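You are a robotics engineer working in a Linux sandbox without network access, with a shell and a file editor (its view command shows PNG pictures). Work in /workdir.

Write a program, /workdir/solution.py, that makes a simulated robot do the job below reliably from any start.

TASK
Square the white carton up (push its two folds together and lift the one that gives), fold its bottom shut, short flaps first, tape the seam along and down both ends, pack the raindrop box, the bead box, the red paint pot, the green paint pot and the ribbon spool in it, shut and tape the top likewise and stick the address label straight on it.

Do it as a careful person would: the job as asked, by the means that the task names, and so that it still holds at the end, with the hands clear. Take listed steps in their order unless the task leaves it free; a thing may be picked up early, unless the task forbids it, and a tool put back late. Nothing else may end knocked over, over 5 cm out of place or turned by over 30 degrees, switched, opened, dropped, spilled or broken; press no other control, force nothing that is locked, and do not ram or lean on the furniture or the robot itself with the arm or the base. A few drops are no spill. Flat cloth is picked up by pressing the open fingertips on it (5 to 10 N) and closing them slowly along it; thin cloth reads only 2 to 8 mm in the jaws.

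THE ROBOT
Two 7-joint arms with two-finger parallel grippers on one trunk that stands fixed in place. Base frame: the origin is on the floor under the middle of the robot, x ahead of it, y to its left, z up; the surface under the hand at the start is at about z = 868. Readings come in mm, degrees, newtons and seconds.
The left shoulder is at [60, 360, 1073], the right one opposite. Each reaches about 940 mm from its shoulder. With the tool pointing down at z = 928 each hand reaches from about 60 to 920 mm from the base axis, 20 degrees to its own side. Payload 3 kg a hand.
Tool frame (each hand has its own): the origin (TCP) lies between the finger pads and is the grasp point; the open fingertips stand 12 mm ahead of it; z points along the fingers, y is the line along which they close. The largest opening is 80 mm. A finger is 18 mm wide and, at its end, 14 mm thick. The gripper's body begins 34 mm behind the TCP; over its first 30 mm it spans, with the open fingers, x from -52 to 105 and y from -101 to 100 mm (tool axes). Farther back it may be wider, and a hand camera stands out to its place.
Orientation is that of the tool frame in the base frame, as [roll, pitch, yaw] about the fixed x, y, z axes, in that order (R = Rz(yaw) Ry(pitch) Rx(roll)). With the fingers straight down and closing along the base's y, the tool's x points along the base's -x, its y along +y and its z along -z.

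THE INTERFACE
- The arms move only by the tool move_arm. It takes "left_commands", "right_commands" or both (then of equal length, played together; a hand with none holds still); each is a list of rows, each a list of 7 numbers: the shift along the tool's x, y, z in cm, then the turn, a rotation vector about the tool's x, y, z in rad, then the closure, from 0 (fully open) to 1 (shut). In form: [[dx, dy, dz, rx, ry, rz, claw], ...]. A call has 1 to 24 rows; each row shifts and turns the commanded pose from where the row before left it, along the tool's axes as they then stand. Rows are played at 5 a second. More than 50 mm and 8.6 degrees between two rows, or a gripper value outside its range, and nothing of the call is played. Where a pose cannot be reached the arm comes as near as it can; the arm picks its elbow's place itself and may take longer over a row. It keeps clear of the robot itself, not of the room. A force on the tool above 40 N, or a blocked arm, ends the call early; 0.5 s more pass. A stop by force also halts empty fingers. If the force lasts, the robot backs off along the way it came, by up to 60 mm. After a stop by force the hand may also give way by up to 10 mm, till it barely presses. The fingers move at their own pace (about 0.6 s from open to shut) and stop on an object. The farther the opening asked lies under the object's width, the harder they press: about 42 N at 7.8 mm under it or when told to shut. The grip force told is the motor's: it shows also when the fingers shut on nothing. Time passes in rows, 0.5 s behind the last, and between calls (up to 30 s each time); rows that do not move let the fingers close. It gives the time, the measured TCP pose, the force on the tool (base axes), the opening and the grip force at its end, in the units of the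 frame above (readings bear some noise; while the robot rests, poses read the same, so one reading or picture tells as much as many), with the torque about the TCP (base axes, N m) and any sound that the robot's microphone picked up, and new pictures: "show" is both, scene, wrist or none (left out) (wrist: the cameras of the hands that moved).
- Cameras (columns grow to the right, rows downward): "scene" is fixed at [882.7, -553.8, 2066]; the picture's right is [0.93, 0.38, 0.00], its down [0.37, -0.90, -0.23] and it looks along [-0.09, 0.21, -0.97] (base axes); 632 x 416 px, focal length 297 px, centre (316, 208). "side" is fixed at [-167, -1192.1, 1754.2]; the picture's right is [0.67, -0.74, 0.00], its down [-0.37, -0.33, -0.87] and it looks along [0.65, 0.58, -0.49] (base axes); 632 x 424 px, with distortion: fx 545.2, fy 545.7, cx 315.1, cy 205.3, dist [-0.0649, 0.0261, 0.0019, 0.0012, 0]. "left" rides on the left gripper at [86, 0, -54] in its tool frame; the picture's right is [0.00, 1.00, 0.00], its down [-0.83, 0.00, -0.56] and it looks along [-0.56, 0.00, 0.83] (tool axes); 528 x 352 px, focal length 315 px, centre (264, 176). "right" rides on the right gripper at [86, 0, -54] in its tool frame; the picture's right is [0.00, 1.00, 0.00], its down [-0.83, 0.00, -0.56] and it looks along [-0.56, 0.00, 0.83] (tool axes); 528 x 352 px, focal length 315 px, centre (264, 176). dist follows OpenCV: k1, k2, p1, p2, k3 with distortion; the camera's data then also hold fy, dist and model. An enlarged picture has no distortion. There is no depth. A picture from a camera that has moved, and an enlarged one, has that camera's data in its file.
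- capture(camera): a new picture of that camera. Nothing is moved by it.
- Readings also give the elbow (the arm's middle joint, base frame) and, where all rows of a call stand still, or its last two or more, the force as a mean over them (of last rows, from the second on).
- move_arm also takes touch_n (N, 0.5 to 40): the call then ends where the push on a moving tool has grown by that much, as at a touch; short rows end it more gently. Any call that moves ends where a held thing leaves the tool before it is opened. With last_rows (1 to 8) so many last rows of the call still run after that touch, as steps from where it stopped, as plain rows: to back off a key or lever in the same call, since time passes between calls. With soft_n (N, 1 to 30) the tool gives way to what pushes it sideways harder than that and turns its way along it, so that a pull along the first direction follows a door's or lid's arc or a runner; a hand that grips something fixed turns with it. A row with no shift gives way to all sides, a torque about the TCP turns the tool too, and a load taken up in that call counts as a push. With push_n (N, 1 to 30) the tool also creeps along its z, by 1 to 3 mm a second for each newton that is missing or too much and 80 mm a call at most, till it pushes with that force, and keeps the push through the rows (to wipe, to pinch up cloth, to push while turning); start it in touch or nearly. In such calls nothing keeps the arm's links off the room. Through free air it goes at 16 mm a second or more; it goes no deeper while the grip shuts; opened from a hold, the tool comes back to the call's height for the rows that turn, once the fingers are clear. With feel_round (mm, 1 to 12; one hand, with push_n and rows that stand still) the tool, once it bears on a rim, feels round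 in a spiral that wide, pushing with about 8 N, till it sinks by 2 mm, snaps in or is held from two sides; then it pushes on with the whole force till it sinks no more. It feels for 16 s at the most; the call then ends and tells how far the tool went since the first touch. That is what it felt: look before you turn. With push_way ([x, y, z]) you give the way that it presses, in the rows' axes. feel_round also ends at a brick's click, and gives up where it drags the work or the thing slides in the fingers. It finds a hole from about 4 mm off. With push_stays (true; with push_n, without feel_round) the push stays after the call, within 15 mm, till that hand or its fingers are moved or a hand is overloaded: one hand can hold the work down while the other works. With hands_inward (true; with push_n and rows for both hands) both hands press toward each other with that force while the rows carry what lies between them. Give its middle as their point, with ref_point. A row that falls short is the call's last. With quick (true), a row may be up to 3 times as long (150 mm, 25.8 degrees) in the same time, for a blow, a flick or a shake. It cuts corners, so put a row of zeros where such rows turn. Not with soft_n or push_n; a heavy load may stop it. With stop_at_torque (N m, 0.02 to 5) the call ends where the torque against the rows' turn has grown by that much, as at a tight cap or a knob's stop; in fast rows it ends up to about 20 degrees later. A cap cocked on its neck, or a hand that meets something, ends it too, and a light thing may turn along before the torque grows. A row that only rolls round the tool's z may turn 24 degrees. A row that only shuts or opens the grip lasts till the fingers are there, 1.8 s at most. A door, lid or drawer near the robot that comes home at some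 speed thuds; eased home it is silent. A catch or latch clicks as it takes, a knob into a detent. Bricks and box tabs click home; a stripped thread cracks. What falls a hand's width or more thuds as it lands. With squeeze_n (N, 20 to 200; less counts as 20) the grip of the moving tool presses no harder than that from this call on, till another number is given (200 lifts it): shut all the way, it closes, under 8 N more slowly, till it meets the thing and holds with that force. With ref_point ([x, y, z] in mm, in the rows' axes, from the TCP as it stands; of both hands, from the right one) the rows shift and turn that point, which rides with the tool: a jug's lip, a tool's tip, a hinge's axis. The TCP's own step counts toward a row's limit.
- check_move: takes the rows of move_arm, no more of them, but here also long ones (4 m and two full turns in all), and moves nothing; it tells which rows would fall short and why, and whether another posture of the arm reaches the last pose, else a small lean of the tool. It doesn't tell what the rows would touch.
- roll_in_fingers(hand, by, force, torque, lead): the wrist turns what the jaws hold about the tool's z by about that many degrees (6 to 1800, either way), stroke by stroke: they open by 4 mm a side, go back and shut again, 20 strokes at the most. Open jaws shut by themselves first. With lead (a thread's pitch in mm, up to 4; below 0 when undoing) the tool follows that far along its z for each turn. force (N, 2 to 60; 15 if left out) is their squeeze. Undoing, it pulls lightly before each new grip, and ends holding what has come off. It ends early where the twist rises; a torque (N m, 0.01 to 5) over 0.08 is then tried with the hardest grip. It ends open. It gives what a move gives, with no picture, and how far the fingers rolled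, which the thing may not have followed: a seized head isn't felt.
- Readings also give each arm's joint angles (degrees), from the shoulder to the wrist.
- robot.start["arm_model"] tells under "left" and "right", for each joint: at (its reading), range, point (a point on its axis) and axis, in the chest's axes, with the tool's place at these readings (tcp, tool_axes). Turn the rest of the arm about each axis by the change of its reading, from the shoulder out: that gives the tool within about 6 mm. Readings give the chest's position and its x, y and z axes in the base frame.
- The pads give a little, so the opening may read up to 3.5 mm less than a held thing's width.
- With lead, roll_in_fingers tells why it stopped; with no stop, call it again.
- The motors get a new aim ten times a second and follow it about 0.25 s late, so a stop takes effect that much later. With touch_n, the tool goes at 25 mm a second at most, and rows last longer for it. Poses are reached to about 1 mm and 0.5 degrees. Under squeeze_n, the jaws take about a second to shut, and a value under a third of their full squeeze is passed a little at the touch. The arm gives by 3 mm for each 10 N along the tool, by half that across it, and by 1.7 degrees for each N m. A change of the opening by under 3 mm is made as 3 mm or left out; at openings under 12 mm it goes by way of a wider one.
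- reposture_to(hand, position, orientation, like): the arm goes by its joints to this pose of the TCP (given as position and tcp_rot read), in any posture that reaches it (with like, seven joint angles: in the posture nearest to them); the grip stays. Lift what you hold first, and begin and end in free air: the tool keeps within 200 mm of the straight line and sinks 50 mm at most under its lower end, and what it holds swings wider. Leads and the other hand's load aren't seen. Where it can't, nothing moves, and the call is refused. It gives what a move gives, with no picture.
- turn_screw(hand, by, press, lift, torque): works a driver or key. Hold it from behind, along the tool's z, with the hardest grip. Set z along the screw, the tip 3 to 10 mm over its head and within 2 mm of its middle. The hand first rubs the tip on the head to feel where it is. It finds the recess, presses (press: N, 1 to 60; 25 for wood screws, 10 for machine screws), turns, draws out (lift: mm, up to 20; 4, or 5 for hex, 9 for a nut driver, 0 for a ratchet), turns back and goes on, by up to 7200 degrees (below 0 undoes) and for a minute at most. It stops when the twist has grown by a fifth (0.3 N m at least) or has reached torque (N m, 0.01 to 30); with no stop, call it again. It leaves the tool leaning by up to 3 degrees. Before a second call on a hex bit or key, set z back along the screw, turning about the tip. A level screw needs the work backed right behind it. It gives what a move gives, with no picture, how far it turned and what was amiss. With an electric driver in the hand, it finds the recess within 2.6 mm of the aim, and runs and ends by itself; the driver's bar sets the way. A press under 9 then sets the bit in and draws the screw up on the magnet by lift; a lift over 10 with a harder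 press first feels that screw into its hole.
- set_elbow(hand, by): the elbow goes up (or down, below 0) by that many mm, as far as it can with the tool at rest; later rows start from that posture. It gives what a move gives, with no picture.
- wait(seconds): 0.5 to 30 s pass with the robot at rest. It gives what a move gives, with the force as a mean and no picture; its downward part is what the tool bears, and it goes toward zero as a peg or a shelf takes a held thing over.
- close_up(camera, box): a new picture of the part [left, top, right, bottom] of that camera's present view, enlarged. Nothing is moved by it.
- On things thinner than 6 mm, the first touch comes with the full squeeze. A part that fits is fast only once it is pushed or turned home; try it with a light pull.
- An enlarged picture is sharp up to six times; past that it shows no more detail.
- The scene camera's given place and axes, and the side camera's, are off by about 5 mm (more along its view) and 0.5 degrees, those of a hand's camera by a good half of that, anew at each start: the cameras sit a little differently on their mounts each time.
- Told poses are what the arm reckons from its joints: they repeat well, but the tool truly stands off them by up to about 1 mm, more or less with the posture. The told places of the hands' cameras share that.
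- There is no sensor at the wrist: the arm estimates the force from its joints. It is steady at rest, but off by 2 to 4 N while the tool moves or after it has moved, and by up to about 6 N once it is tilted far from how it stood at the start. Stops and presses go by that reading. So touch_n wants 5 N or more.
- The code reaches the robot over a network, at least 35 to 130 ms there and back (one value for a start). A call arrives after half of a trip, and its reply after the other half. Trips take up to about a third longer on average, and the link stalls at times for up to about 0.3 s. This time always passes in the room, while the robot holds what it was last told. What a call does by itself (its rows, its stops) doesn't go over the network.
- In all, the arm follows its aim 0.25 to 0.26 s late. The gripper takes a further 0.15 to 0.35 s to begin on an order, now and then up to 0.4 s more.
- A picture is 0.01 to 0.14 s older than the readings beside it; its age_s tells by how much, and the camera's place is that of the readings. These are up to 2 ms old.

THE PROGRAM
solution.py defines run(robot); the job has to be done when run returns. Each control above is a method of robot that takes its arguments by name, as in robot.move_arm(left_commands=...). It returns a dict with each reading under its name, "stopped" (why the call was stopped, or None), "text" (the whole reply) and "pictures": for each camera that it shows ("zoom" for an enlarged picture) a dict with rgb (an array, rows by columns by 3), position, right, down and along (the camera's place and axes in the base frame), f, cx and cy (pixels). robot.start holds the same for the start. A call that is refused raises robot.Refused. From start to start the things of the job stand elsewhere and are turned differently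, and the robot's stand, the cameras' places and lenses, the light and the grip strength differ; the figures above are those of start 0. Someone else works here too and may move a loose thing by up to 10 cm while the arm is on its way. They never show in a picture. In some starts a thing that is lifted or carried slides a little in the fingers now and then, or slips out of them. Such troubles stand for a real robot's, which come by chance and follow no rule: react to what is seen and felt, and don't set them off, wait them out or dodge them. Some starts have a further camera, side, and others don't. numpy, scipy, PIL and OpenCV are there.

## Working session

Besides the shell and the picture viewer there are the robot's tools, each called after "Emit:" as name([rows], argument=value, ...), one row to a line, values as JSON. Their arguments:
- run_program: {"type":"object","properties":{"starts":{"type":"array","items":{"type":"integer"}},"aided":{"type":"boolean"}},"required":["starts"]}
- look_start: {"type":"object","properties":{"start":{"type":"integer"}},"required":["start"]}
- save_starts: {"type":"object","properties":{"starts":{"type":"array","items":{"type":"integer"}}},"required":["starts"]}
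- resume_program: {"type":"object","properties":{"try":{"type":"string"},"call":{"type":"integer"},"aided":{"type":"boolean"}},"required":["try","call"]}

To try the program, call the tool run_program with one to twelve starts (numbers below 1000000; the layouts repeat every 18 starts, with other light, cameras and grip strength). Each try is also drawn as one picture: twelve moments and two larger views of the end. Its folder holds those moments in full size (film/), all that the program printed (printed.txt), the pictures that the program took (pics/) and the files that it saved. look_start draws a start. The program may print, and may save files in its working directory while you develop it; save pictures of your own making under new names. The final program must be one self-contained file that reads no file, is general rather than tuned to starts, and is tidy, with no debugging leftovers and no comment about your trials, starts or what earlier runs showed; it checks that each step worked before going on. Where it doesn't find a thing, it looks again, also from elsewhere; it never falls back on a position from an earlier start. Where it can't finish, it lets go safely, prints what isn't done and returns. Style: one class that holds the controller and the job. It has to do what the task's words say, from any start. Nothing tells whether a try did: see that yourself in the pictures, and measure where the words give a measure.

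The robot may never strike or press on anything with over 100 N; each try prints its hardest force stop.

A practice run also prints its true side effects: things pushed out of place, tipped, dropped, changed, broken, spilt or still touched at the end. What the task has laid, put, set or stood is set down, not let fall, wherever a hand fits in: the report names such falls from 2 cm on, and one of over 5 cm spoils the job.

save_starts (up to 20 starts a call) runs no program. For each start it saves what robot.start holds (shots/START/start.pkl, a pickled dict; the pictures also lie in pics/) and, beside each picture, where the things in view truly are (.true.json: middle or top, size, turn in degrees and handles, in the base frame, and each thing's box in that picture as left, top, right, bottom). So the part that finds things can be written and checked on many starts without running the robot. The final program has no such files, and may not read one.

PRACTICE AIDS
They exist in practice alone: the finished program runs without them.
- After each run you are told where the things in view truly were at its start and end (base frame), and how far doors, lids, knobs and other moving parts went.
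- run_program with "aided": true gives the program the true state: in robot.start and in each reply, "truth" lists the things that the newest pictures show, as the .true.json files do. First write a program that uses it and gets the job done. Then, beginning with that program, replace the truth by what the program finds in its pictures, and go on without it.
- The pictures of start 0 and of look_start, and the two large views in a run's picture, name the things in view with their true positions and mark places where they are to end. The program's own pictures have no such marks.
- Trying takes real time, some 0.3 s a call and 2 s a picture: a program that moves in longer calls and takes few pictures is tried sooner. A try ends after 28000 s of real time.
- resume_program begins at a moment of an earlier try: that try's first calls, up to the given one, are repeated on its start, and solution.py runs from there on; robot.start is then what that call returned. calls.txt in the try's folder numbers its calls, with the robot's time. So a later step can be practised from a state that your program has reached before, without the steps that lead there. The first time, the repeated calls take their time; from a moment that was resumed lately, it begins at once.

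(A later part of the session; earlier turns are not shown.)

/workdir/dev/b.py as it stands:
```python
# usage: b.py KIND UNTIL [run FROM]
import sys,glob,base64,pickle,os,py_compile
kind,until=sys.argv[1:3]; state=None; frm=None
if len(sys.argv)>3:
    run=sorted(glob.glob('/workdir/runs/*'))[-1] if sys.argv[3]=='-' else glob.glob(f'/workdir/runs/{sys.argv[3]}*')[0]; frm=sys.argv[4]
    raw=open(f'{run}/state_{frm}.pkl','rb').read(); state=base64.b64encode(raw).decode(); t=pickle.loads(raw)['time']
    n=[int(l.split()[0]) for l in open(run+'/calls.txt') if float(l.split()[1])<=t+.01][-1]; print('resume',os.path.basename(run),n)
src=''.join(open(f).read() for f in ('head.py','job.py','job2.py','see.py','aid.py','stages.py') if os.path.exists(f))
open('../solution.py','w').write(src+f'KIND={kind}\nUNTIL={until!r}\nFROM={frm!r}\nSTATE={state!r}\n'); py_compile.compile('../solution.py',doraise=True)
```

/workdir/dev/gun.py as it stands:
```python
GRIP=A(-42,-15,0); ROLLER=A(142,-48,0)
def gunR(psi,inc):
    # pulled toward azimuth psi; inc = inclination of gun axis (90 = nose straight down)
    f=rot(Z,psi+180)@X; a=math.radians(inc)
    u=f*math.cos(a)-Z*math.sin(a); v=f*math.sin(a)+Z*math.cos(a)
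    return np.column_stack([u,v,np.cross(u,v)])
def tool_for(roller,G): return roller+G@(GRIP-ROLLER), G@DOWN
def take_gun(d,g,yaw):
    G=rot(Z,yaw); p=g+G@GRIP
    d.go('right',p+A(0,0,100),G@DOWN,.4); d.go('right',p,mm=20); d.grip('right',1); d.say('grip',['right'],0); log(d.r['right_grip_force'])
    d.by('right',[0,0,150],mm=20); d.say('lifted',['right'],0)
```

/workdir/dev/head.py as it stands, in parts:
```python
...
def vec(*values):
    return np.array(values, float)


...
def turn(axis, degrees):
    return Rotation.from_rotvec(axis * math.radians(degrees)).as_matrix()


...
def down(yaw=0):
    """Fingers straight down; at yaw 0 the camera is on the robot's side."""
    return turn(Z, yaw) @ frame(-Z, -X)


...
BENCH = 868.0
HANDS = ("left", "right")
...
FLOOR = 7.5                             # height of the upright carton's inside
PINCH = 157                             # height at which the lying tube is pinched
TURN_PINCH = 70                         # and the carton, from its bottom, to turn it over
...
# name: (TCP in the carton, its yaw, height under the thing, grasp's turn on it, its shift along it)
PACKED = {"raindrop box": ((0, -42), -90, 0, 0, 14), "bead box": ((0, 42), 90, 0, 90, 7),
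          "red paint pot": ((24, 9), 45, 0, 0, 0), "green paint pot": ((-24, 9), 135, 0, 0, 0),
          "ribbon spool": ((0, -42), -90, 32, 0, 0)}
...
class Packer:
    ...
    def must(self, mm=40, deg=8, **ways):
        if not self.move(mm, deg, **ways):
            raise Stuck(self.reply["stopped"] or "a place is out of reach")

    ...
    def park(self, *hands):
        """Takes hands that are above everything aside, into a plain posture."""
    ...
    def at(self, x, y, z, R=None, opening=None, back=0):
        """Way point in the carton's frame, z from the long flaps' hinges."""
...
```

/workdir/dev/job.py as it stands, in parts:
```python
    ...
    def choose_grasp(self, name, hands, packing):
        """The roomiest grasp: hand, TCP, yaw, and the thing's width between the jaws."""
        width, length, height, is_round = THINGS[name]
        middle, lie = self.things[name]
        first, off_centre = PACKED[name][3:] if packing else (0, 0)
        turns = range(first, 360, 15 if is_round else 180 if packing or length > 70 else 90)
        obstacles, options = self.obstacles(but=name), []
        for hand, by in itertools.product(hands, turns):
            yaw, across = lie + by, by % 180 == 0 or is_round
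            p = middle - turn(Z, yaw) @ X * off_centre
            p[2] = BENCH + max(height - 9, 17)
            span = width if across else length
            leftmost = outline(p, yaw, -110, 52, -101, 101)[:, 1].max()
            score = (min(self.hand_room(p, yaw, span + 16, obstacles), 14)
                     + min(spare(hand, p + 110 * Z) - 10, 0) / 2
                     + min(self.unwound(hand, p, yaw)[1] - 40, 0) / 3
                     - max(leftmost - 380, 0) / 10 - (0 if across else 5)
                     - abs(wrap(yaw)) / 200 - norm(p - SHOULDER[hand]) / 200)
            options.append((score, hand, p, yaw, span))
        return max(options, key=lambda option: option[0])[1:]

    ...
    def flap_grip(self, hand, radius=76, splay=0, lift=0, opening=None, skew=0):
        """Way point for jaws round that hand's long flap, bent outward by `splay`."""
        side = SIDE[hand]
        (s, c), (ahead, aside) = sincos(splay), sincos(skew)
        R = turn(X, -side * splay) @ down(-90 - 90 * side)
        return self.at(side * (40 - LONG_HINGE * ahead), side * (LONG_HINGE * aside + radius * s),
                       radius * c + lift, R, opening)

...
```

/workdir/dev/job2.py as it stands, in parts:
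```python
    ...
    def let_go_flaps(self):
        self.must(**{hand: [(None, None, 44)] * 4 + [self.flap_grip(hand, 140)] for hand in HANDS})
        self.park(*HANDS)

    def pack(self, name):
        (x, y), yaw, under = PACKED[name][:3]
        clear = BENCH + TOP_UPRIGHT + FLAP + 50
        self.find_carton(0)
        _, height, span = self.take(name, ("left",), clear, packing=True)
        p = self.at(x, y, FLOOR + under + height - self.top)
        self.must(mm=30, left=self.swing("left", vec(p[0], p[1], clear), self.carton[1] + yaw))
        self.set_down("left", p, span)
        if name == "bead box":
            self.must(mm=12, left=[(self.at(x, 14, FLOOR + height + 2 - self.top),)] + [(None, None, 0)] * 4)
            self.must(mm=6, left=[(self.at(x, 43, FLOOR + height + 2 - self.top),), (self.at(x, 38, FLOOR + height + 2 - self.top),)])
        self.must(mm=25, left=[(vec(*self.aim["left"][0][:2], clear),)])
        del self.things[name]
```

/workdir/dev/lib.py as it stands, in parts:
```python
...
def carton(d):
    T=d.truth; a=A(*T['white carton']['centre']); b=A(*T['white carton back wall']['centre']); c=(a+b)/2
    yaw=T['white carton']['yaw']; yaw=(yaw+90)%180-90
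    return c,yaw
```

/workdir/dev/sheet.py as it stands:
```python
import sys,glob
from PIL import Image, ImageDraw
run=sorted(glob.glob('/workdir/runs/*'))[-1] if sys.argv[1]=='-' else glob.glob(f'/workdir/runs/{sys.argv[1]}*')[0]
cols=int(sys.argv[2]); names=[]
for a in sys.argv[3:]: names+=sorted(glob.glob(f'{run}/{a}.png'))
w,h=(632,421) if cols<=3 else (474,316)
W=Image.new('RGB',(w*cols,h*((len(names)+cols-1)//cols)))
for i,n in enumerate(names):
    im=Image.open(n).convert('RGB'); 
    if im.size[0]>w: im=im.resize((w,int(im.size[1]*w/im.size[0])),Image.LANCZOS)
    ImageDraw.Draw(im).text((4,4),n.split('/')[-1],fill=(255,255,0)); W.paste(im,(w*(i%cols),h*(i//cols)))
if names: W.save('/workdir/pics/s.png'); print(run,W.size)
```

Emit:
resume_program(try="050_start13", call=244, aided=true)

```text
start 13: the program ran to its end; ended at 587 s after 131 calls; force stops 0; side effects: order beads is still touched; picture: runs/051_start13/film.png
truly, at the start (base frame, mm): white carton middle [660.0, -80.0, 870.0], turned -90.0 degrees; raindrop box middle [681.0, 88.0, 884.0], turned 57.0 degrees; white carton inside top [620.0, -80.0, 971.0], turned -90.0 degrees; bead box middle [653.0, 230.0, 885.0], turned -104.0 degrees; red paint pot middle [560.0, 86.0, 890.0], turned 61.0 degrees; green paint pot middle [641.0, 294.0, 890.0], turned 172.0 degrees; ribbon spool middle [526.0, 324.0, 881.0], turned 68.0 degrees; address label middle [808.0, 150.0, 943.0], turned -90.0 degrees; white carton back wall middle [660.0, -280.0, 881.0], turned to 178.0 degrees (shut 90.0, open 0.0); white carton back bottom flap middle [564.0, -280.0, 881.0], turned to 0.0 degrees (shut 90.0, open 0.0); white carton left wall middle [660.0, -65.0, 877.0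], turned to 2.0 degrees (shut 90.0, open 0.0); white carton right wall middle [660.0, -295.0, 873.0], turned to 2.0 degrees (shut 90.0, open 0.0); white carton left bottom flap middle [568.0, -65.0, 877.0], turned to 0.0 degrees (shut 90.0, open 0.0); white carton front bottom flap middle [564.0, -80.0, 870.0], turned to 0.0 degrees (shut 90.0, open 0.0); white carton back top flap middle [756.0, -280.0, 881.0], turned to 0.0 degrees (shut 90.0, open 0.0); white carton left top flap middle [752.0, -65.0, 877.0], turned to 0.0 degrees (shut 90.0, open 0.0)
truly, at the end (base frame, mm): white carton middle [508.0, -72.0, 916.0], turned 89.0 degrees; raindrop box middle [667.0, -77.0, 891.0], turned 89.0 degrees; white carton inside top [609.0, -75.0, 876.0], turned 89.0 degrees; bead box middle [763.0, 311.0, 1128.0], turned 74.0 degrees; red paint pot middle [755.0, 285.0, 890.0], turned -30.0 degrees; green paint pot middle [641.0, 294.0, 890.0], turned 172.0 degrees; ribbon spool middle [526.0, 324.0, 881.0], turned 68.0 degrees; address label middle [808.0, 150.0, 943.0], turned -90.0 degrees; label feeder middle [831.0, 150.0, 905.0], turned -90.0 degrees; white carton right top flap middle [612.0, 43.0, 1008.0], turned to -0.0 degrees (shut 90.0, open 0.0); white carton right wall middle [612.0, 43.0, 916.0], turned to 89.6 degrees (shut 90.0, open 0.0); white carton left top flap middle [607.0, -191.0, 1008.0], turned to 0.0 degrees (shut 90.0, open 0.0); white carton back top flap middle [712.0, -76.0, 1012.0], turned to -0.4 degrees (shut 90.0, open 0.0); white carton right bottom flap middle [611.0, -8.0, 874.0], turned to 89.8 degrees (shut 90.0, open 0.0); white carton front top flap middle [507.0, -72.0, 1012.0], turned to -1.5 degrees (shut 90.0, open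 0.0); white carton back wall middle [711.0, -76.0, 915.0], turned to 90.4 degrees (shut 90.0, open 0.0)
truly, parts that move: white carton back wall turns from 90 (shut) to 0 (open) degrees: 178 at the start, 90.3 to 178 on the way, 90.4 at the end; white carton back bottom flap turns from 90 (shut) to 0 (open) degrees: 0 at the start, 0 to 90.2 on the way, 89.8 at the end; white carton left wall turns from 90 (shut) to 0 (open) degrees: 2 at the start, 2 to 89.7 on the way, 89.6 at the end; white carton right wall turns from 90 (shut) to 0 (open) degrees: 2 at the start, 2 to 89.7 on the way, 89.6 at the end; white carton left bottom flap turns from 90 (shut) to 0 (open) degrees: 0 at the start, 0 to 90 on the way, 89.8 at the end; white carton front bottom flap turns from 90 (shut) to 0 (open) degrees: 0 at the start, 0 to 90.2 on the way, 89.9 at the end; white carton back top flap turns from 90 (shut) to 0 (open) degrees: 0 at the start, -0.4 to 4.8 on the way, -0.4 at the end; white carton left top flap turns from 90 (shut) to 0 (open) degrees: 0 at the start, 0 to 0 on the way, 0 at the end
STUCK pack could not pick up the red paint pot
```

```bash
cd /workdir/dev; ./G - flip | cut -c1-170; python3 sheet.py - 2 'a*'
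```

```text
== flip t=386.1
389 _flip L[610 -9 1145] F[-1 2 -2] w0 | C[605 16 1014] y-169 t90 bb90 lw90 lb90 fb90 rb90
400 turn_over.park R[401 -400 1229] F[-2 -1 -2] w52 q[-7 -38 0 131 0 87 -7] 
carton (array([624., -84., 868.]), np.float64(11.0))
404 turn_over.carry L[525 98 1132] F[-1 1 -2] w0 R[594 -266 1133] F[0 0 -1] w52 
408 turn_over.carry L[525 101 1138] F[0 2 -2] w0 R[595 -268 1140] F[-1 3 -4] w52 
410 turn_over.carry L[597 57 1057] F[-3 1 -2] w0 R[650 -224 1059] F[-1 2 0] w52 
411 turn_over.carry L[601 36 997] F[-1 2 -1] w0 R[646 -203 999] F[0 1 -2] w52 
419 turn_over.squeeze L[604 33 997] F[-4 11 -2] w0 R[646 -200 1000] F[2 -10 -3] w52 | C[606 17 1014] y-169 t90 bb90 lw90 lb90 fb90 rb90
420 turn_over.carry L[603 33 1037] F[-4 11 -4] w0 R[646 -200 1040] F[2 -9 -3] w52 | C[606 17 1054] y-169 t90 bb90 lw90 lb90 fb90 rb90
422 turn_over.carry L[540 33 1138] F[-3 12 -4] w0 R[582 -201 1140] F[3 -8 -2] w52 | C[542 16 1155] y-169 t90 bb90 lw90 lb90 fb90 rb90
424 turn_over.carry L[540 30 1130] F[-2 12 -2] w0 R[582 -198 1133] F[3 -9 -4] w52 | C[542 16 1156] y-169 t90 bb90 lw90 lb90 fb90 rb90
427 turn_over.carry L[540 30 1131] F[-3 12 -3] w0 R[581 -198 1133] F[2 -9 -2] w52 | C[568 20 1132] y168 t90 bb90 lw90 lb90 fb90 rb90
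431 turn_over.carry L[540 30 1131] F[-3 12 -3] w0 R[582 -198 1133] F[3 -8 -3] w52 | C[543 16 1106] y10 t89 bb90 lw90 lb90 fb90 rb90
433 turn_over.carry L[540 32 1139] F[-4 12 -2] w0 R[583 -201 1142] F[2 -10 -2] w52 | C[544 16 1104] y10 t89 bb90 lw90 lb90 fb90 bt4 rb90
435 turn_over.carry L[602 33 1005] F[-5 10 0] w0 R[646 -201 1007] F[3 -8 -1] w52 | C[607 16 969] y10 t89 bb90 lw90 lb90 fb90 bt4 rb90
436 turn_over.carry L[604 33 953] F[-4 10 1] w0 R[646 -200 955] F[3 -9 -2] w52 | C[607 16 917] y10 t89 bb90 lw90 lb90 fb90 bt4 rb90
443 turn_over.lower_pinched L[591 86 974] F[-1 1 -2] w0 R[656 -252 976] F[1 1 -2] w52 | C[605 17 915] y11 t90 bb90 lw90 lb90 fb90 rb90
444 _flip.turn_over L[583 125 1116] F[0 0 -1] w0 R[663 -292 1117] F[0 1 -1] w52 
457 turn_over.park R[400 -400 1230] F[-2 0 0] w52 q[-7 -38 0 131 0 87 -7] 
== aside t=456.8
carton (array([624., -83., 868.]), np.float64(11.0))
463 _aside.carry_by_flaps L[645 25 1099] F[-1 0 1] w44 
465 _aside.carry_by_flaps R[604 -190 1096] F[-1 -1 0] w44 
467 _aside.carry_by_flaps L[644 25 1040] F[-1 -1 1] w44 R[605 -191 1037] F[0 0 2] w44 
469 _aside.carry_by_flaps L[644 25 1040] F[-1 -2 0] w3 R[605 -191 1037] F[0 1 2] w3 | C[604 16 916] y11 t90 bb90 lw90 lb90 fb90 rb90
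470 _aside.carry_by_flaps L[644 25 1052] F[-1 -1 -1] w3 R[605 -191 1049] F[-1 1 -3] w3 | C[604 17 928] y11 t90 bb90 lw90 lb90 fb90 rb90
476 _aside.carry_by_flaps L[513 -18 1051] F[1 -1 -2] w3 R[702 -129 1049] F[-2 1 0] w3 | C[507 -58 927] y81 t90 bb90 lw90 lb90 fb90 rb90
477 _aside.carry_by_flaps L[501 -30 1052] F[1 -1 -2] w3 R[705 -111 1049] F[-1 0 -2] w3 | C[501 -71 928] y90 t90 bb90 lw90 lb90 fb90 rb90
478 _aside.carry_by_flaps L[501 -30 1040] F[2 -2 1] w3 R[704 -111 1037] F[-3 0 2] w3 | C[501 -71 915] y90 t90 bb90 lw90 lb90 fb90 rb90
481 _aside.let_go_flaps L[501 -30 1104] F[-1 0 -2] w44 R[704 -111 1101] F[-1 -1 0] w43 
482 let_go_flaps.park L[500 -30 1121] F[-1 0 -1] w44 SHORT (row 1: the arm would meet the other arm; short by 12.0 mm and 0.0 degrees) 
491 let_go_flaps.park R[400 -401 1230] F[-1 -2 -2] w43 q[-7 -38 0 131 0 87 -7] 
== pack t=491.3
carton (array([603., -72., 868.]), np.float64(90.0))
496 pack.take L[545 217 950] F[0 -1 0] w66 
499 pack.take L[545 218 891] F[1 0 0] w66 
501 take.jaws L[545 218 891] F[1 0 0] w49 
504 pack.take L[545 217 1112] F[0 -1 -1] w49 
507 _pack.pack L[645 -72 1112] F[1 0 0] w49 
510 pack.set_down L[645 -72 913] F[0 0 0] w49 
514 set_down.feel L[646 -73 903] F[0 0 -1] w49 
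516 set_down.jaws L[646 -73 903] F[0 0 0] w60 
519 _pack.pack L[645 -71 1111] F[1 -1 -1] w60 | C[501 -71 916] y90 t90 bb90 lw90 lb90 fb90 rb90
raindrop box [-1. -57. 23.] 90.0 0
carton (array([603., -72., 868.]), np.float64(90.0))
524 pack.take L[655 237 955] F[1 -1 0] w76 
527 pack.take L[655 236 894] F[0 0 0] w76 
529 take.jaws L[655 236 894] F[1 0 0] w59 
532 pack.take L[654 236 1112] F[0 0 -1] w59 
535 _pack.pack L[561 -73 1112] F[0 0 -1] w59 
538 pack.set_down L[561 -72 915] F[0 0 0] w59 
543 set_down.feel L[563 -73 903] F[0 0 -1] w59 | C[501 -71 915] y90 t90 bb90 lw90 lb90 fb90 rb90
545 set_down.jaws L[563 -73 903] F[0 0 0] w70 
548 _pack.pack L[590 -73 903] F[0 0 0] w58 | C[511 -72 916] y89 t90 bb90 lw90 lb90 fb90 ft5 rb90
550 _pack.pack L[566 -72 903] F[0 0 0] w58 | C[507 -72 915] y89 t90 bb90 lw90 lb90 fb90 rb90
552 _pack.pack L[565 -73 1111] F[0 0 -2] w58 | C[508 -72 916] y89 t90 bb90 lw90 lb90 fb90 rb90
bead box [-1. 62. 233.] -180.0 0
carton (array([609., -75., 868.]), np.float64(89.0))
558 pack.take L[706 195 1112] F[0 -2 0] w59 
562 pack.take L[754 285 964] F[0 -1 0] w59 
564 pack.take L[754 285 937] F[0 0 -1] w59 STOP stopped in row 5 (left hand): the force on the tool changed by as much as was as 
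566 pack.take L[753 286 1113] F[0 0 -1] w59 
568 pack.take L[755 284 964] F[0 -1 0] w59 
571 pack.take L[756 286 914] F[1 -1 1] w59 STOP stopped in row 5 (left hand): the force on the tool changed by as much as was as 
572 pack.take L[756 285 1111] F[0 -1 -1] w59 
574 pack.take L[755 285 963] F[0 0 -1] w59 
578 pack.take L[755 285 914] F[0 0 1] w59 STOP stopped in row 5 (left hand): the force on the tool changed by as much as was as 
579 pack.take L[753 285 1111] F[0 0 -2] w59 
581 pack.take L[755 284 965] F[0 -1 -1] w59 
585 pack.take L[756 286 914] F[0 -1 -1] w59 STOP stopped in row 6 (left hand): the force on the tool changed by as much as was as 
587 pack.take L[756 285 1112] F[0 0 0] w59 
STUCK pack could not pick up the red paint pot
/workdir/runs/051_start13 (1264, 421)
```

View /workdir/runs/051_start13/film.png

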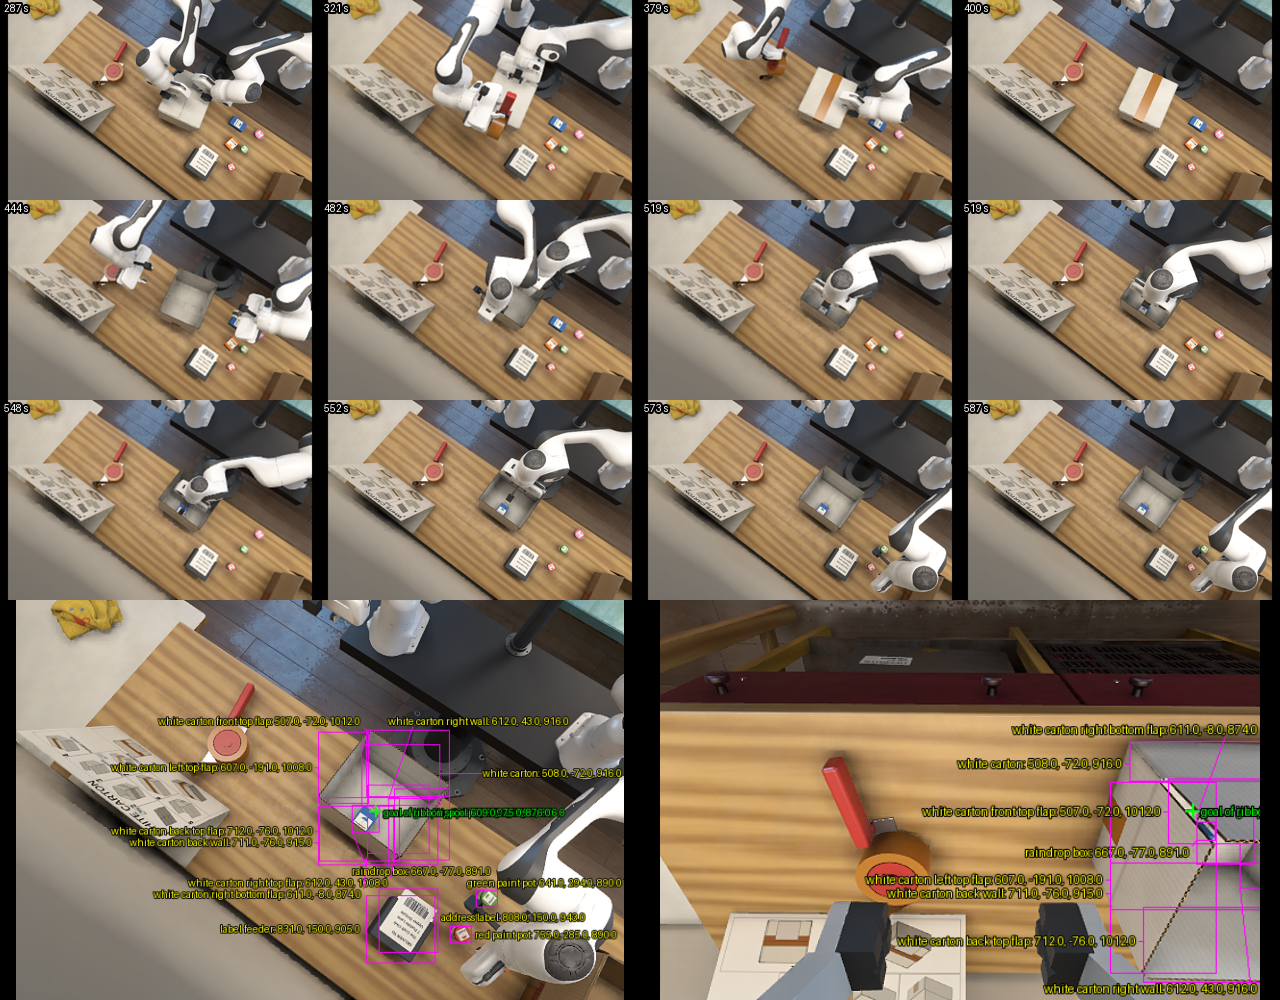

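```bash
cd /workdir/dev; python3 - <<'E'
s=open('job2.py').read()
old=s[s.index('        if name == "bead box":'):s.index('        self.must(mm=25, left=[(vec(*self.aim["left"][0][:2], clear),)])')]
new='''        if name == "bead box":
            z = FLOOR + height + 1 - self.top
            self.must(mm=10, left=[self.at(x, 9, z, down(yaw) @ turn(Y, 14))] + [(None, None, span + 10)] * 2
                      + [(None, None, 0)] * 4 + [self.at(x, 43, z, down(yaw)), self.at(x, 36, z, down(yaw))])
'''
s=s.replace(old,new).replace('''[self.flap_grip(hand, 140)] for hand in HANDS})
        self.park(*HANDS)''','''[self.flap_grip(hand, 140)] for hand in HANDS})
        self.park("right", "left")''')
open('job2.py','w').write(s)
s=open('head.py').read()
s=s.replace('"bead box": ((0, 42), 90, 0, 90, 7)','"bead box": ((0, 42), 90, 0, 90, 8)')
open('head.py','w').write(s)
E
python3 b.py Aided inspect 051 pack
```

```text
resume 051_start13 309
```

Emit:
resume_program(try="051_start13", call=309, aided=true)

```text
start 13: the program ran to its end; ended at 548 s after 42 calls; force stops 0; side effects: order carton front top is still touched; picture: runs/052_start13/film.png
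truly, at the start (base frame, mm): white carton middle [660.0, -80.0, 870.0], turned -90.0 degrees; raindrop box middle [681.0, 88.0, 884.0], turned 57.0 degrees; white carton inside top [620.0, -80.0, 971.0], turned -90.0 degrees; bead box middle [653.0, 230.0, 885.0], turned -104.0 degrees; red paint pot middle [560.0, 86.0, 890.0], turned 61.0 degrees; green paint pot middle [641.0, 294.0, 890.0], turned 172.0 degrees; ribbon spool middle [526.0, 324.0, 881.0], turned 68.0 degrees; address label middle [808.0, 150.0, 943.0], turned -90.0 degrees; white carton back wall middle [660.0, -280.0, 881.0], turned to 178.0 degrees (shut 90.0, open 0.0); white carton back bottom flap middle [564.0, -280.0, 881.0], turned to 0.0 degrees (shut 90.0, open 0.0); white carton left wall middle [660.0, -65.0, 877.0], turned to 2.0 degrees (shut 90.0, open 0.0); white carton right wall middle [660.0, -295.0, 873.0], turned to 2.0 degrees (shut 90.0, open 0.0); white carton left bottom flap middle [568.0, -65.0, 877.0], turned to 0.0 degrees (shut 90.0, open 0.0); white carton front bottom flap middle [564.0, -80.0, 870.0], turned to 0.0 degrees (shut 90.0, open 0.0); white carton back top flap middle [756.0, -280.0, 881.0], turned to 0.0 degrees (shut 90.0, open 0.0); white carton left top flap middle [752.0, -65.0, 877.0], turned to 0.0 degrees (shut 90.0, open 0.0)
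truly, at the end (base frame, mm): white carton middle [500.0, -71.0, 915.0], turned 90.0 degrees; raindrop box middle [658.0, -74.0, 892.0], turned 90.0 degrees; white carton inside top [602.0, -72.0, 876.0], turned 90.0 degrees; bead box middle [553.0, -72.0, 893.0], turned 178.0 degrees; red paint pot middle [754.0, 285.0, 890.0], turned -31.0 degrees; green paint pot middle [641.0, 294.0, 890.0], turned 172.0 degrees; ribbon spool middle [526.0, 324.0, 881.0], turned 68.0 degrees; address label middle [808.0, 150.0, 943.0], turned -90.0 degrees; white carton front bottom flap middle [551.0, -71.0, 870.0], turned to 89.9 degrees (shut 90.0, open 0.0); white carton left bottom flap middle [601.0, -137.0, 874.0], turned to 89.8 degrees (shut 90.0, open 0.0); white carton right bottom flap middle [603.0, -5.0, 874.0], turned to 89.8 degrees (shut 90.0, open 0.0); white carton back bottom flap middle [653.0, -71.0, 870.0], turned to 89.8 degrees (shut 90.0, open 0.0); white carton left wall middle [601.0, -188.0, 916.0], turned to 89.6 degrees (shut 90.0, open 0.0); white carton back wall middle [704.0, -71.0, 916.0], turned to 90.4 degrees (shut 90.0, open 0.0); white carton right wall middle [603.0, 46.0, 916.0], turned to 89.6 degrees (shut 90.0, open 0.0); white carton front top flap middle [502.0, -71.0, 1012.0], turned to 2.5 degrees (shut 90.0, open 0.0)
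truly, parts that move: white carton back wall turns from 90 (shut) to 0 (open) degrees: 178 at the start, 90.3 to 178 on the way, 90.4 at the end; white carton back bottom flap turns from 90 (shut) to 0 (open) degrees: 0 at the start, 0 to 90 on the way, 89.8 at the end; white carton left wall turns from 90 (shut) to 0 (open) degrees: 2 at the start, 2 to 89.7 on the way, 89.6 at the end; white carton right wall turns from 90 (shut) to 0 (open) degrees: 2 at the start, 2 to 89.7 on the way, 89.6 at the end; white carton left bottom flap turns from 90 (shut) to 0 (open) degrees: 0 at the start, 0 to 90 on the way, 89.8 at the end; white carton front bottom flap turns from 90 (shut) to 0 (open) degrees: 0 at the start, 0 to 90.2 on the way, 89.9 at the end; white carton back top flap turns from 90 (shut) to 0 (open) degrees: 0 at the start, -0.4 to 4.8 on the way, -0.4 at the end; white carton left top flap turns from 90 (shut) to 0 (open) degrees: 0 at the start, 0 to 0 on the way, 0 at the end
STUCK pack stopped in row 4 (left hand): the arm was blocked (hand on something outside); the commanded pose is now the measured one
```

```bash
cd /workdir/dev; ./G - pack | cut -c1-170 | tail -8; python3 sheet.py - 2 'a*'; grep -n "" /workdir/runs/052*/calls.txt | tail -3 | cut -c1-400
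```

```text
531 take.jaws L[655 238 894] F[1 -1 0] w59 
534 pack.take L[655 238 1112] F[0 0 -1] w59 
537 _pack.pack L[560 -72 1112] F[0 1 -1] w59 
539 pack.set_down L[560 -71 916] F[0 0 0] w59 
544 set_down.feel L[561 -71 903] F[0 0 0] w59 | C[501 -71 915] y90 t90 bb90 lw90 lb90 fb90 rb90
547 set_down.jaws L[560 -72 903] F[0 0 0] w70 
548 _pack.pack L[580 -77 913] F[1 0 -1] w70 STOP stopped in row 4 (left hand): the arm was blocked (hand on something outside); t | C[500 -71 915] y90 t90 bb90 lw90 lb90 
STUCK pack stopped in row 4 (left hand): the arm was blocked (hand on something outside); the commanded pose is now the measured one
/workdir/runs/052_start13 (1264, 421)
349:349 546.6 s move_arm
350:350 547.9 s move_arm
351:351 548.1 s close_up
```

View /workdir/pics/s.png

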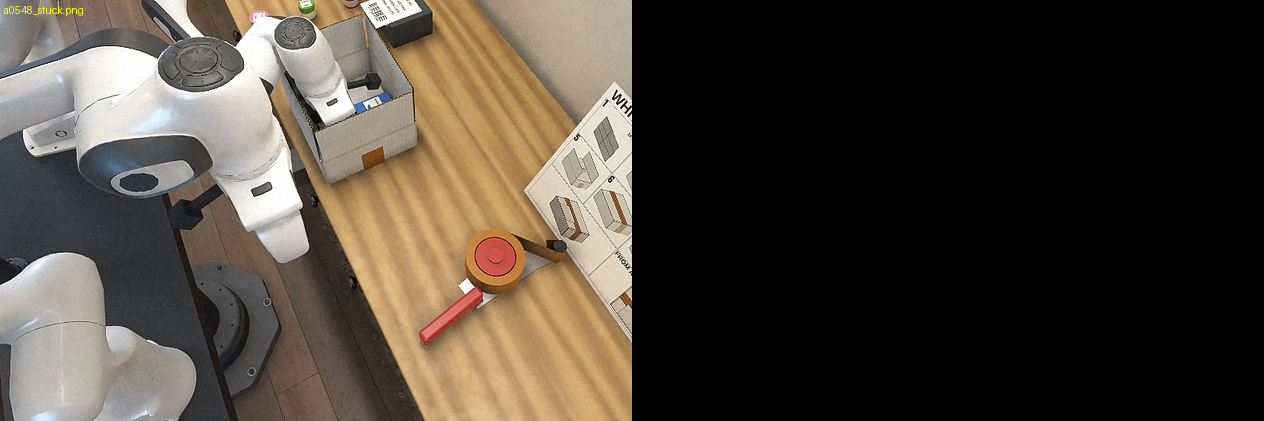

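```bash
cd /workdir/dev; grep -E "set_down" /workdir/runs/052*/log.txt | cut -c1-130; cat kin.py | head -40
```

```text
511 pack.set_down L[645 -72 913] F[ 0  0 -1] w49 | C[501 -71 915] y90 t90 bb90 lw90 lb90 fb90 rb90
512 set_down.feel L[644 -72 911] F[ 0 -1 -1] w49 | C[501 -71 915] y90 t90 bb90 lw90 lb90 fb90 rb90
513 set_down.feel L[644 -72 908] F[ 0 -1 -1] w49 | C[501 -71 915] y90 t90 bb90 lw90 lb90 fb90 rb90
514 set_down.feel L[644 -72 906] F[ 1 -1 -1] w49 | C[501 -71 915] y90 t90 bb90 lw90 lb90 fb90 rb90
514 set_down.feel L[644 -73 903] F[ 1 -1 -1] w49 | C[501 -71 915] y90 t90 bb90 lw90 lb90 fb90 rb90
515 set_down.feel L[645 -73 902] F[ 1  0 -1] w49 | C[501 -71 915] y90 t90 bb90 lw90 lb90 fb90 rb90
516 set_down.feel L[645 -73 902] F[ 0 -1 -1] w49 | C[501 -71 915] y90 t90 bb90 lw90 lb90 fb90 rb90
518 set_down.jaws L[645 -73 902] F[ 0 -1 -1] w60 | C[501 -71 915] y90 t90 bb90 lw90 lb90 fb90 rb90
539 pack.set_down L[560 -71 916] F[0 0 0] w59 | C[501 -71 916] y90 t90 bb90 lw90 lb90 fb90 rb90
540 set_down.feel L[560 -71 913] F[1 0 0] w59 | C[501 -71 916] y90 t90 bb90 lw90 lb90 fb90 rb90
541 set_down.feel L[560 -71 910] F[1 0 0] w59 | C[501 -71 916] y90 t90 bb90 lw90 lb90 fb90 rb90
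542 set_down.feel L[560 -71 908] F[0 0 0] w59 | C[501 -71 916] y90 t90 bb90 lw90 lb90 fb90 rb90
543 set_down.feel L[560 -71 905] F[0 0 0] w59 | C[501 -71 916] y90 t90 bb90 lw90 lb90 fb90 rb90
544 set_down.feel L[560 -71 903] F[0 0 0] w59 | C[501 -71 916] y90 t90 bb90 lw90 lb90 fb90 rb90
544 set_down.feel L[561 -71 903] F[0 0 0] w59 | C[501 -71 915] y90 t90 bb90 lw90 lb90 fb90 rb90
547 set_down.jaws L[560 -72 903] F[0 0 0] w70 | C[501 -71 915] y90 t90 bb90 lw90 lb90 fb90 rb90
from lib import *
class Arm:
    def __init__(s,start,h):
        m=start['arm_model'][h]; s.h=h
        s.c=A(*start['chest position']); s.at=np.radians(m['at']); s.lo,s.hi=np.radians(m['range']).T
        s.P=np.array(m['point'])+s.c; s.W=np.array([unit(a) for a in m['axis']]); s.t=A(*m['tcp'])+s.c
        s.R=Rot.from_matrix(np.array(m['tool_axes']).T).as_matrix()
        s.K=np.array([[[0,-w[2],w[1]],[w[2],0,-w[0]],[-w[1],w[0],0]] for w in s.W]); s.K2=s.K@s.K
    def fk(s,q):
        d=q-s.at; E=np.eye(3)+np.sin(d)[:,None,None]*s.K+(1-np.cos(d))[:,None,None]*s.K2
        R=np.eye(3); t=np.zeros(3); P=np.empty((7,3)); W=np.empty((7,3))
        for i in range(7):
            P[i]=R@s.P[i]+t; W[i]=R@s.W[i]
            R=R@E[i]; t=P[i]-R@s.P[i]
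        return R@s.t+t,R@s.R,P,W
    def ik(s,p,R,q,it=30,margin=3,centre=0.0):
        q=q.copy(); lo=s.lo+math.radians(margin); hi=s.hi-math.radians(margin)
        for k in range(it):
            t,M,P,W=s.fk(q)
            e=np.r_[(p-t)/300,Rot.from_matrix(R@M.T).as_rotvec()]
            if np.abs(e).max()<5e-4 and (k>2 or not centre): break
            J=np.vstack([np.cross(W,t-P).T/300,W.T])
            free=np.ones(7)
            for _ in range(3):
                Jf=J*free; G=Jf.T@np.linalg.inv(Jf@Jf.T+2e-4*np.eye(6)); dq=G@e
                if centre and k<3:
                    u=(q-(lo+hi)/2)/(hi-lo)*2; dq=dq+(np.eye(7)-G@Jf)@(-centre*u**5*free)
                bad=((q+dq<lo)&(dq<0)|(q+dq>hi)&(dq>0))&(free>0)&((q<=lo+1e-3)|(q>=hi-1e-3))
                if not bad.any(): break
                free[bad]=0
            q=np.clip(q+dq*min(1,.3/(np.abs(dq).max()+1e-9)),lo,hi)
        t,M,P,W=s.fk(q)
        return q,np.linalg.norm(p-t),math.degrees(Rot.from_matrix(R@M.T).magnitude())
    def margin(s,q): return np.degrees(np.minimum(q-s.lo,s.hi-q))
    def sols(s,p,R,n=40,seed=0):
        rng=np.random.default_rng(seed); out=[]
        for i in range(n):
            q,e,a=s.ik(p,R,s.lo+(s.hi-s.lo)*rng.uniform(.1,.9,7),60)
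            if e<1 and a<.5: out.append(q)
        return out
```

```bash
cd /workdir/dev; python3 - <<'E'
s=open('job2.py').read()
old=s[s.index('        if name == "bead box":'):s.index('        self.must(mm=25, left=[(vec(*self.aim["left"][0][:2], clear),)])')]
new='''        if name == "bead box":
            z = FLOOR + height + 2 - self.top
            self.must(mm=8, left=[(self.at(x, 18, z),)] + [(None, None, 0)] * 4
                      + [(self.at(x, 42, z),), (self.at(x, 38, z),)] + [(None, None, span + 10)] * 4)
'''
s=s.replace(old,new)
open('job2.py','w').write(s)
s=open('head.py').read()
s=s.replace('"bead box": ((0, 42), 90, 0, 90, 8)','"bead box": ((0, 42), 90, 0, 90, 13)')
s=s.replace('PINCH = 157 ','LOWEST = 32                             # any lower over it, the wrist would bear on the flaps\nPINCH = 157 ',1)
open('head.py','w').write(s)
s=open('job.py').read()
s=s.replace('''        first, off_centre = PACKED[name][3:] if packing else (0, 0)
''','''        under, first, off_centre = PACKED[name][2:] if packing else (LOWEST, 0, 0)
''').replace('p[2] = BENCH + max(height - 9, 17)','p[2] = BENCH + max(height - 9, 17, LOWEST - under)')
open('job.py','w').write(s)
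E
python3 b.py Aided inspect 051 pack
```

```text
resume 051_start13 309
```

Emit:
resume_program(try="051_start13", call=309, aided=true)

```text
start 13: the program ran to its end; ended at 897 s after 241 calls; force stops 0; side effects: none; picture: runs/053_start13/film.png
truly, at the start (base frame, mm): white carton middle [660.0, -80.0, 870.0], turned -90.0 degrees; raindrop box middle [681.0, 88.0, 884.0], turned 57.0 degrees; white carton inside top [620.0, -80.0, 971.0], turned -90.0 degrees; bead box middle [653.0, 230.0, 885.0], turned -104.0 degrees; red paint pot middle [560.0, 86.0, 890.0], turned 61.0 degrees; green paint pot middle [641.0, 294.0, 890.0], turned 172.0 degrees; ribbon spool middle [526.0, 324.0, 881.0], turned 68.0 degrees; address label middle [808.0, 150.0, 943.0], turned -90.0 degrees; white carton back wall middle [660.0, -280.0, 881.0], turned to 178.0 degrees (shut 90.0, open 0.0); white carton back bottom flap middle [564.0, -280.0, 881.0], turned to 0.0 degrees (shut 90.0, open 0.0); white carton left wall middle [660.0, -65.0, 877.0], turned to 2.0 degrees (shut 90.0, open 0.0); white carton right wall middle [660.0, -295.0, 873.0], turned to 2.0 degrees (shut 90.0, open 0.0); white carton left bottom flap middle [568.0, -65.0, 877.0], turned to 0.0 degrees (shut 90.0, open 0.0); white carton front bottom flap middle [564.0, -80.0, 870.0], turned to 0.0 degrees (shut 90.0, open 0.0); white carton back top flap middle [756.0, -280.0, 881.0], turned to 0.0 degrees (shut 90.0, open 0.0); white carton left top flap middle [752.0, -65.0, 877.0], turned to 0.0 degrees (shut 90.0, open 0.0)
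truly, at the end (base frame, mm): white carton middle [612.0, 12.0, 915.0], turned 7.0 degrees; bead box middle [615.0, -18.0, 893.0], turned 97.0 degrees; address label middle [808.0, 150.0, 943.0], turned -90.0 degrees; white carton left top flap middle [559.0, -97.0, 957.0], turned to 90.0 degrees (shut 90.0, open 0.0); white carton back top flap middle [632.0, -140.0, 961.0], turned to 90.1 degrees (shut 90.0, open 0.0); white carton left wall middle [509.0, -104.0, 915.0], turned to 89.7 degrees (shut 90.0, open 0.0); white carton back wall middle [638.0, -191.0, 915.0], turned to 90.3 degrees (shut 90.0, open 0.0)
truly, parts that move: white carton back wall turns from 90 (shut) to 0 (open) degrees: 178 at the start, 90.3 to 178 on the way, 90.3 at the end; white carton back bottom flap turns from 90 (shut) to 0 (open) degrees: 0 at the start, 0 to 90 on the way, 90 at the end; white carton left wall turns from 90 (shut) to 0 (open) degrees: 2 at the start, 2 to 89.7 on the way, 89.7 at the end; white carton right wall turns from 90 (shut) to 0 (open) degrees: 2 at the start, 2 to 89.7 on the way, 89.7 at the end; white carton left bottom flap turns from 90 (shut) to 0 (open) degrees: 0 at the start, 0 to 89.8 on the way, 89.8 at the end; white carton front bottom flap turns from 90 (shut) to 0 (open) degrees: 0 at the start, 0 to 90 on the way, 90 at the end; white carton back top flap turns from 90 (shut) to 0 (open) degrees: 0 at the start, -15.2 to 90.2 on the way, 90.1 at the end; white carton left top flap turns from 90 (shut) to 0 (open) degrees: 0 at the start, 0 to 103.1 on the way, 90 at the end
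```

```bash
cd /workdir/dev; ./G - pack | grep -E "^==|^[a-z]|STOP|SHORT|heard|!" | cut -c1-150; python3 sheet.py - 3 'a*' 'b_*'
```

```text
== pack t=491.3
carton (array([603., -72., 868.]), np.float64(90.0))
raindrop box [0. -56. 23.] 90.0 0
carton (array([603., -72., 868.]), np.float64(90.0))
bead box [-0. 72. 25.] 180.0 0
carton (array([603., -72., 868.]), np.float64(90.0))
red paint pot [25. 10. 30.] 30.0 0
carton (array([603., -72., 868.]), np.float64(90.0))
green paint pot [-23. 9. 30.] -30.0 0
carton (array([603., -72., 868.]), np.float64(90.0))
ribbon spool [0. -42. 52.] 0.0 0
== return t=668.5
carton (array([603., -72., 868.]), np.float64(90.0))
== shut2 t=689.2
== hold2 t=772.8
carton (array([626., -89., 868.]), np.float64(6.0))
taken {'centre': [569.0, -367.0, 1074.0], 'yaw': 5.0, 'tilt': 90} in gun [1.6 -0.3 -0. ] [0.13, 0.26, -0.4] 22.9
== tape2 t=799.5
808 roll_tape.roll_on_end R[770 -76 1141] F[5 2 -6] w24 heard=rip, snap, rip 
814 roll_tape.feel R[751 -77 1162] F[1 2 0] w22 heard=rip 
816 roll_tape.roll_on_top R[728 -78 1162] F[3 2 5] w22 heard=rip 
818 roll_tape.roll_on_top R[699 -82 1162] F[1 1 2] w22 heard=rip 
819 roll_tape.roll_on_top R[665 -86 1162] F[1 2 4] w22 heard=rip 
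821 roll_tape.roll_on_top R[625 -90 1162] F[2 2 6] w22 heard=rip 
825 _tape.roll_tape L[618 -10 980] F[-4 -1 4] w0 heard=rip 
834 roll_tape.roll_on_top R[589 -94 1161] F[1 3 4] w22 heard=rip 
835 roll_tape.roll_on_top R[559 -97 1161] F[2 2 5] w22 heard=rip 
836 roll_tape.roll_on_top R[536 -99 1161] F[2 2 4] w22 heard=rip 
842 _tape.roll_tape R[348 -119 1080] F[-1 3 -5] w22 heard=rip 
846 roll_tape.roll_on_end R[363 -116 1014] F[-7 1 -3] w24 heard=rip, snap, rip 
850 _tape.roll_tape R[384 -115 1102] F[1 2 -6] w22 heard=snap 
whole False
== back2 t=850.5
== inspect t=863.4
878 _inspect R[357 -117 1002] F[0 -1 1] w52 q4!7 
890 _inspect.park L[717 -19 1129] F[1 -1 -1] w0 SHORT (row 2: the arm is stretched; short by 34.0 mm and 0.0 degrees) 
== end t=896.1
/workdir/runs/053_start13 (1896, 1263)
```

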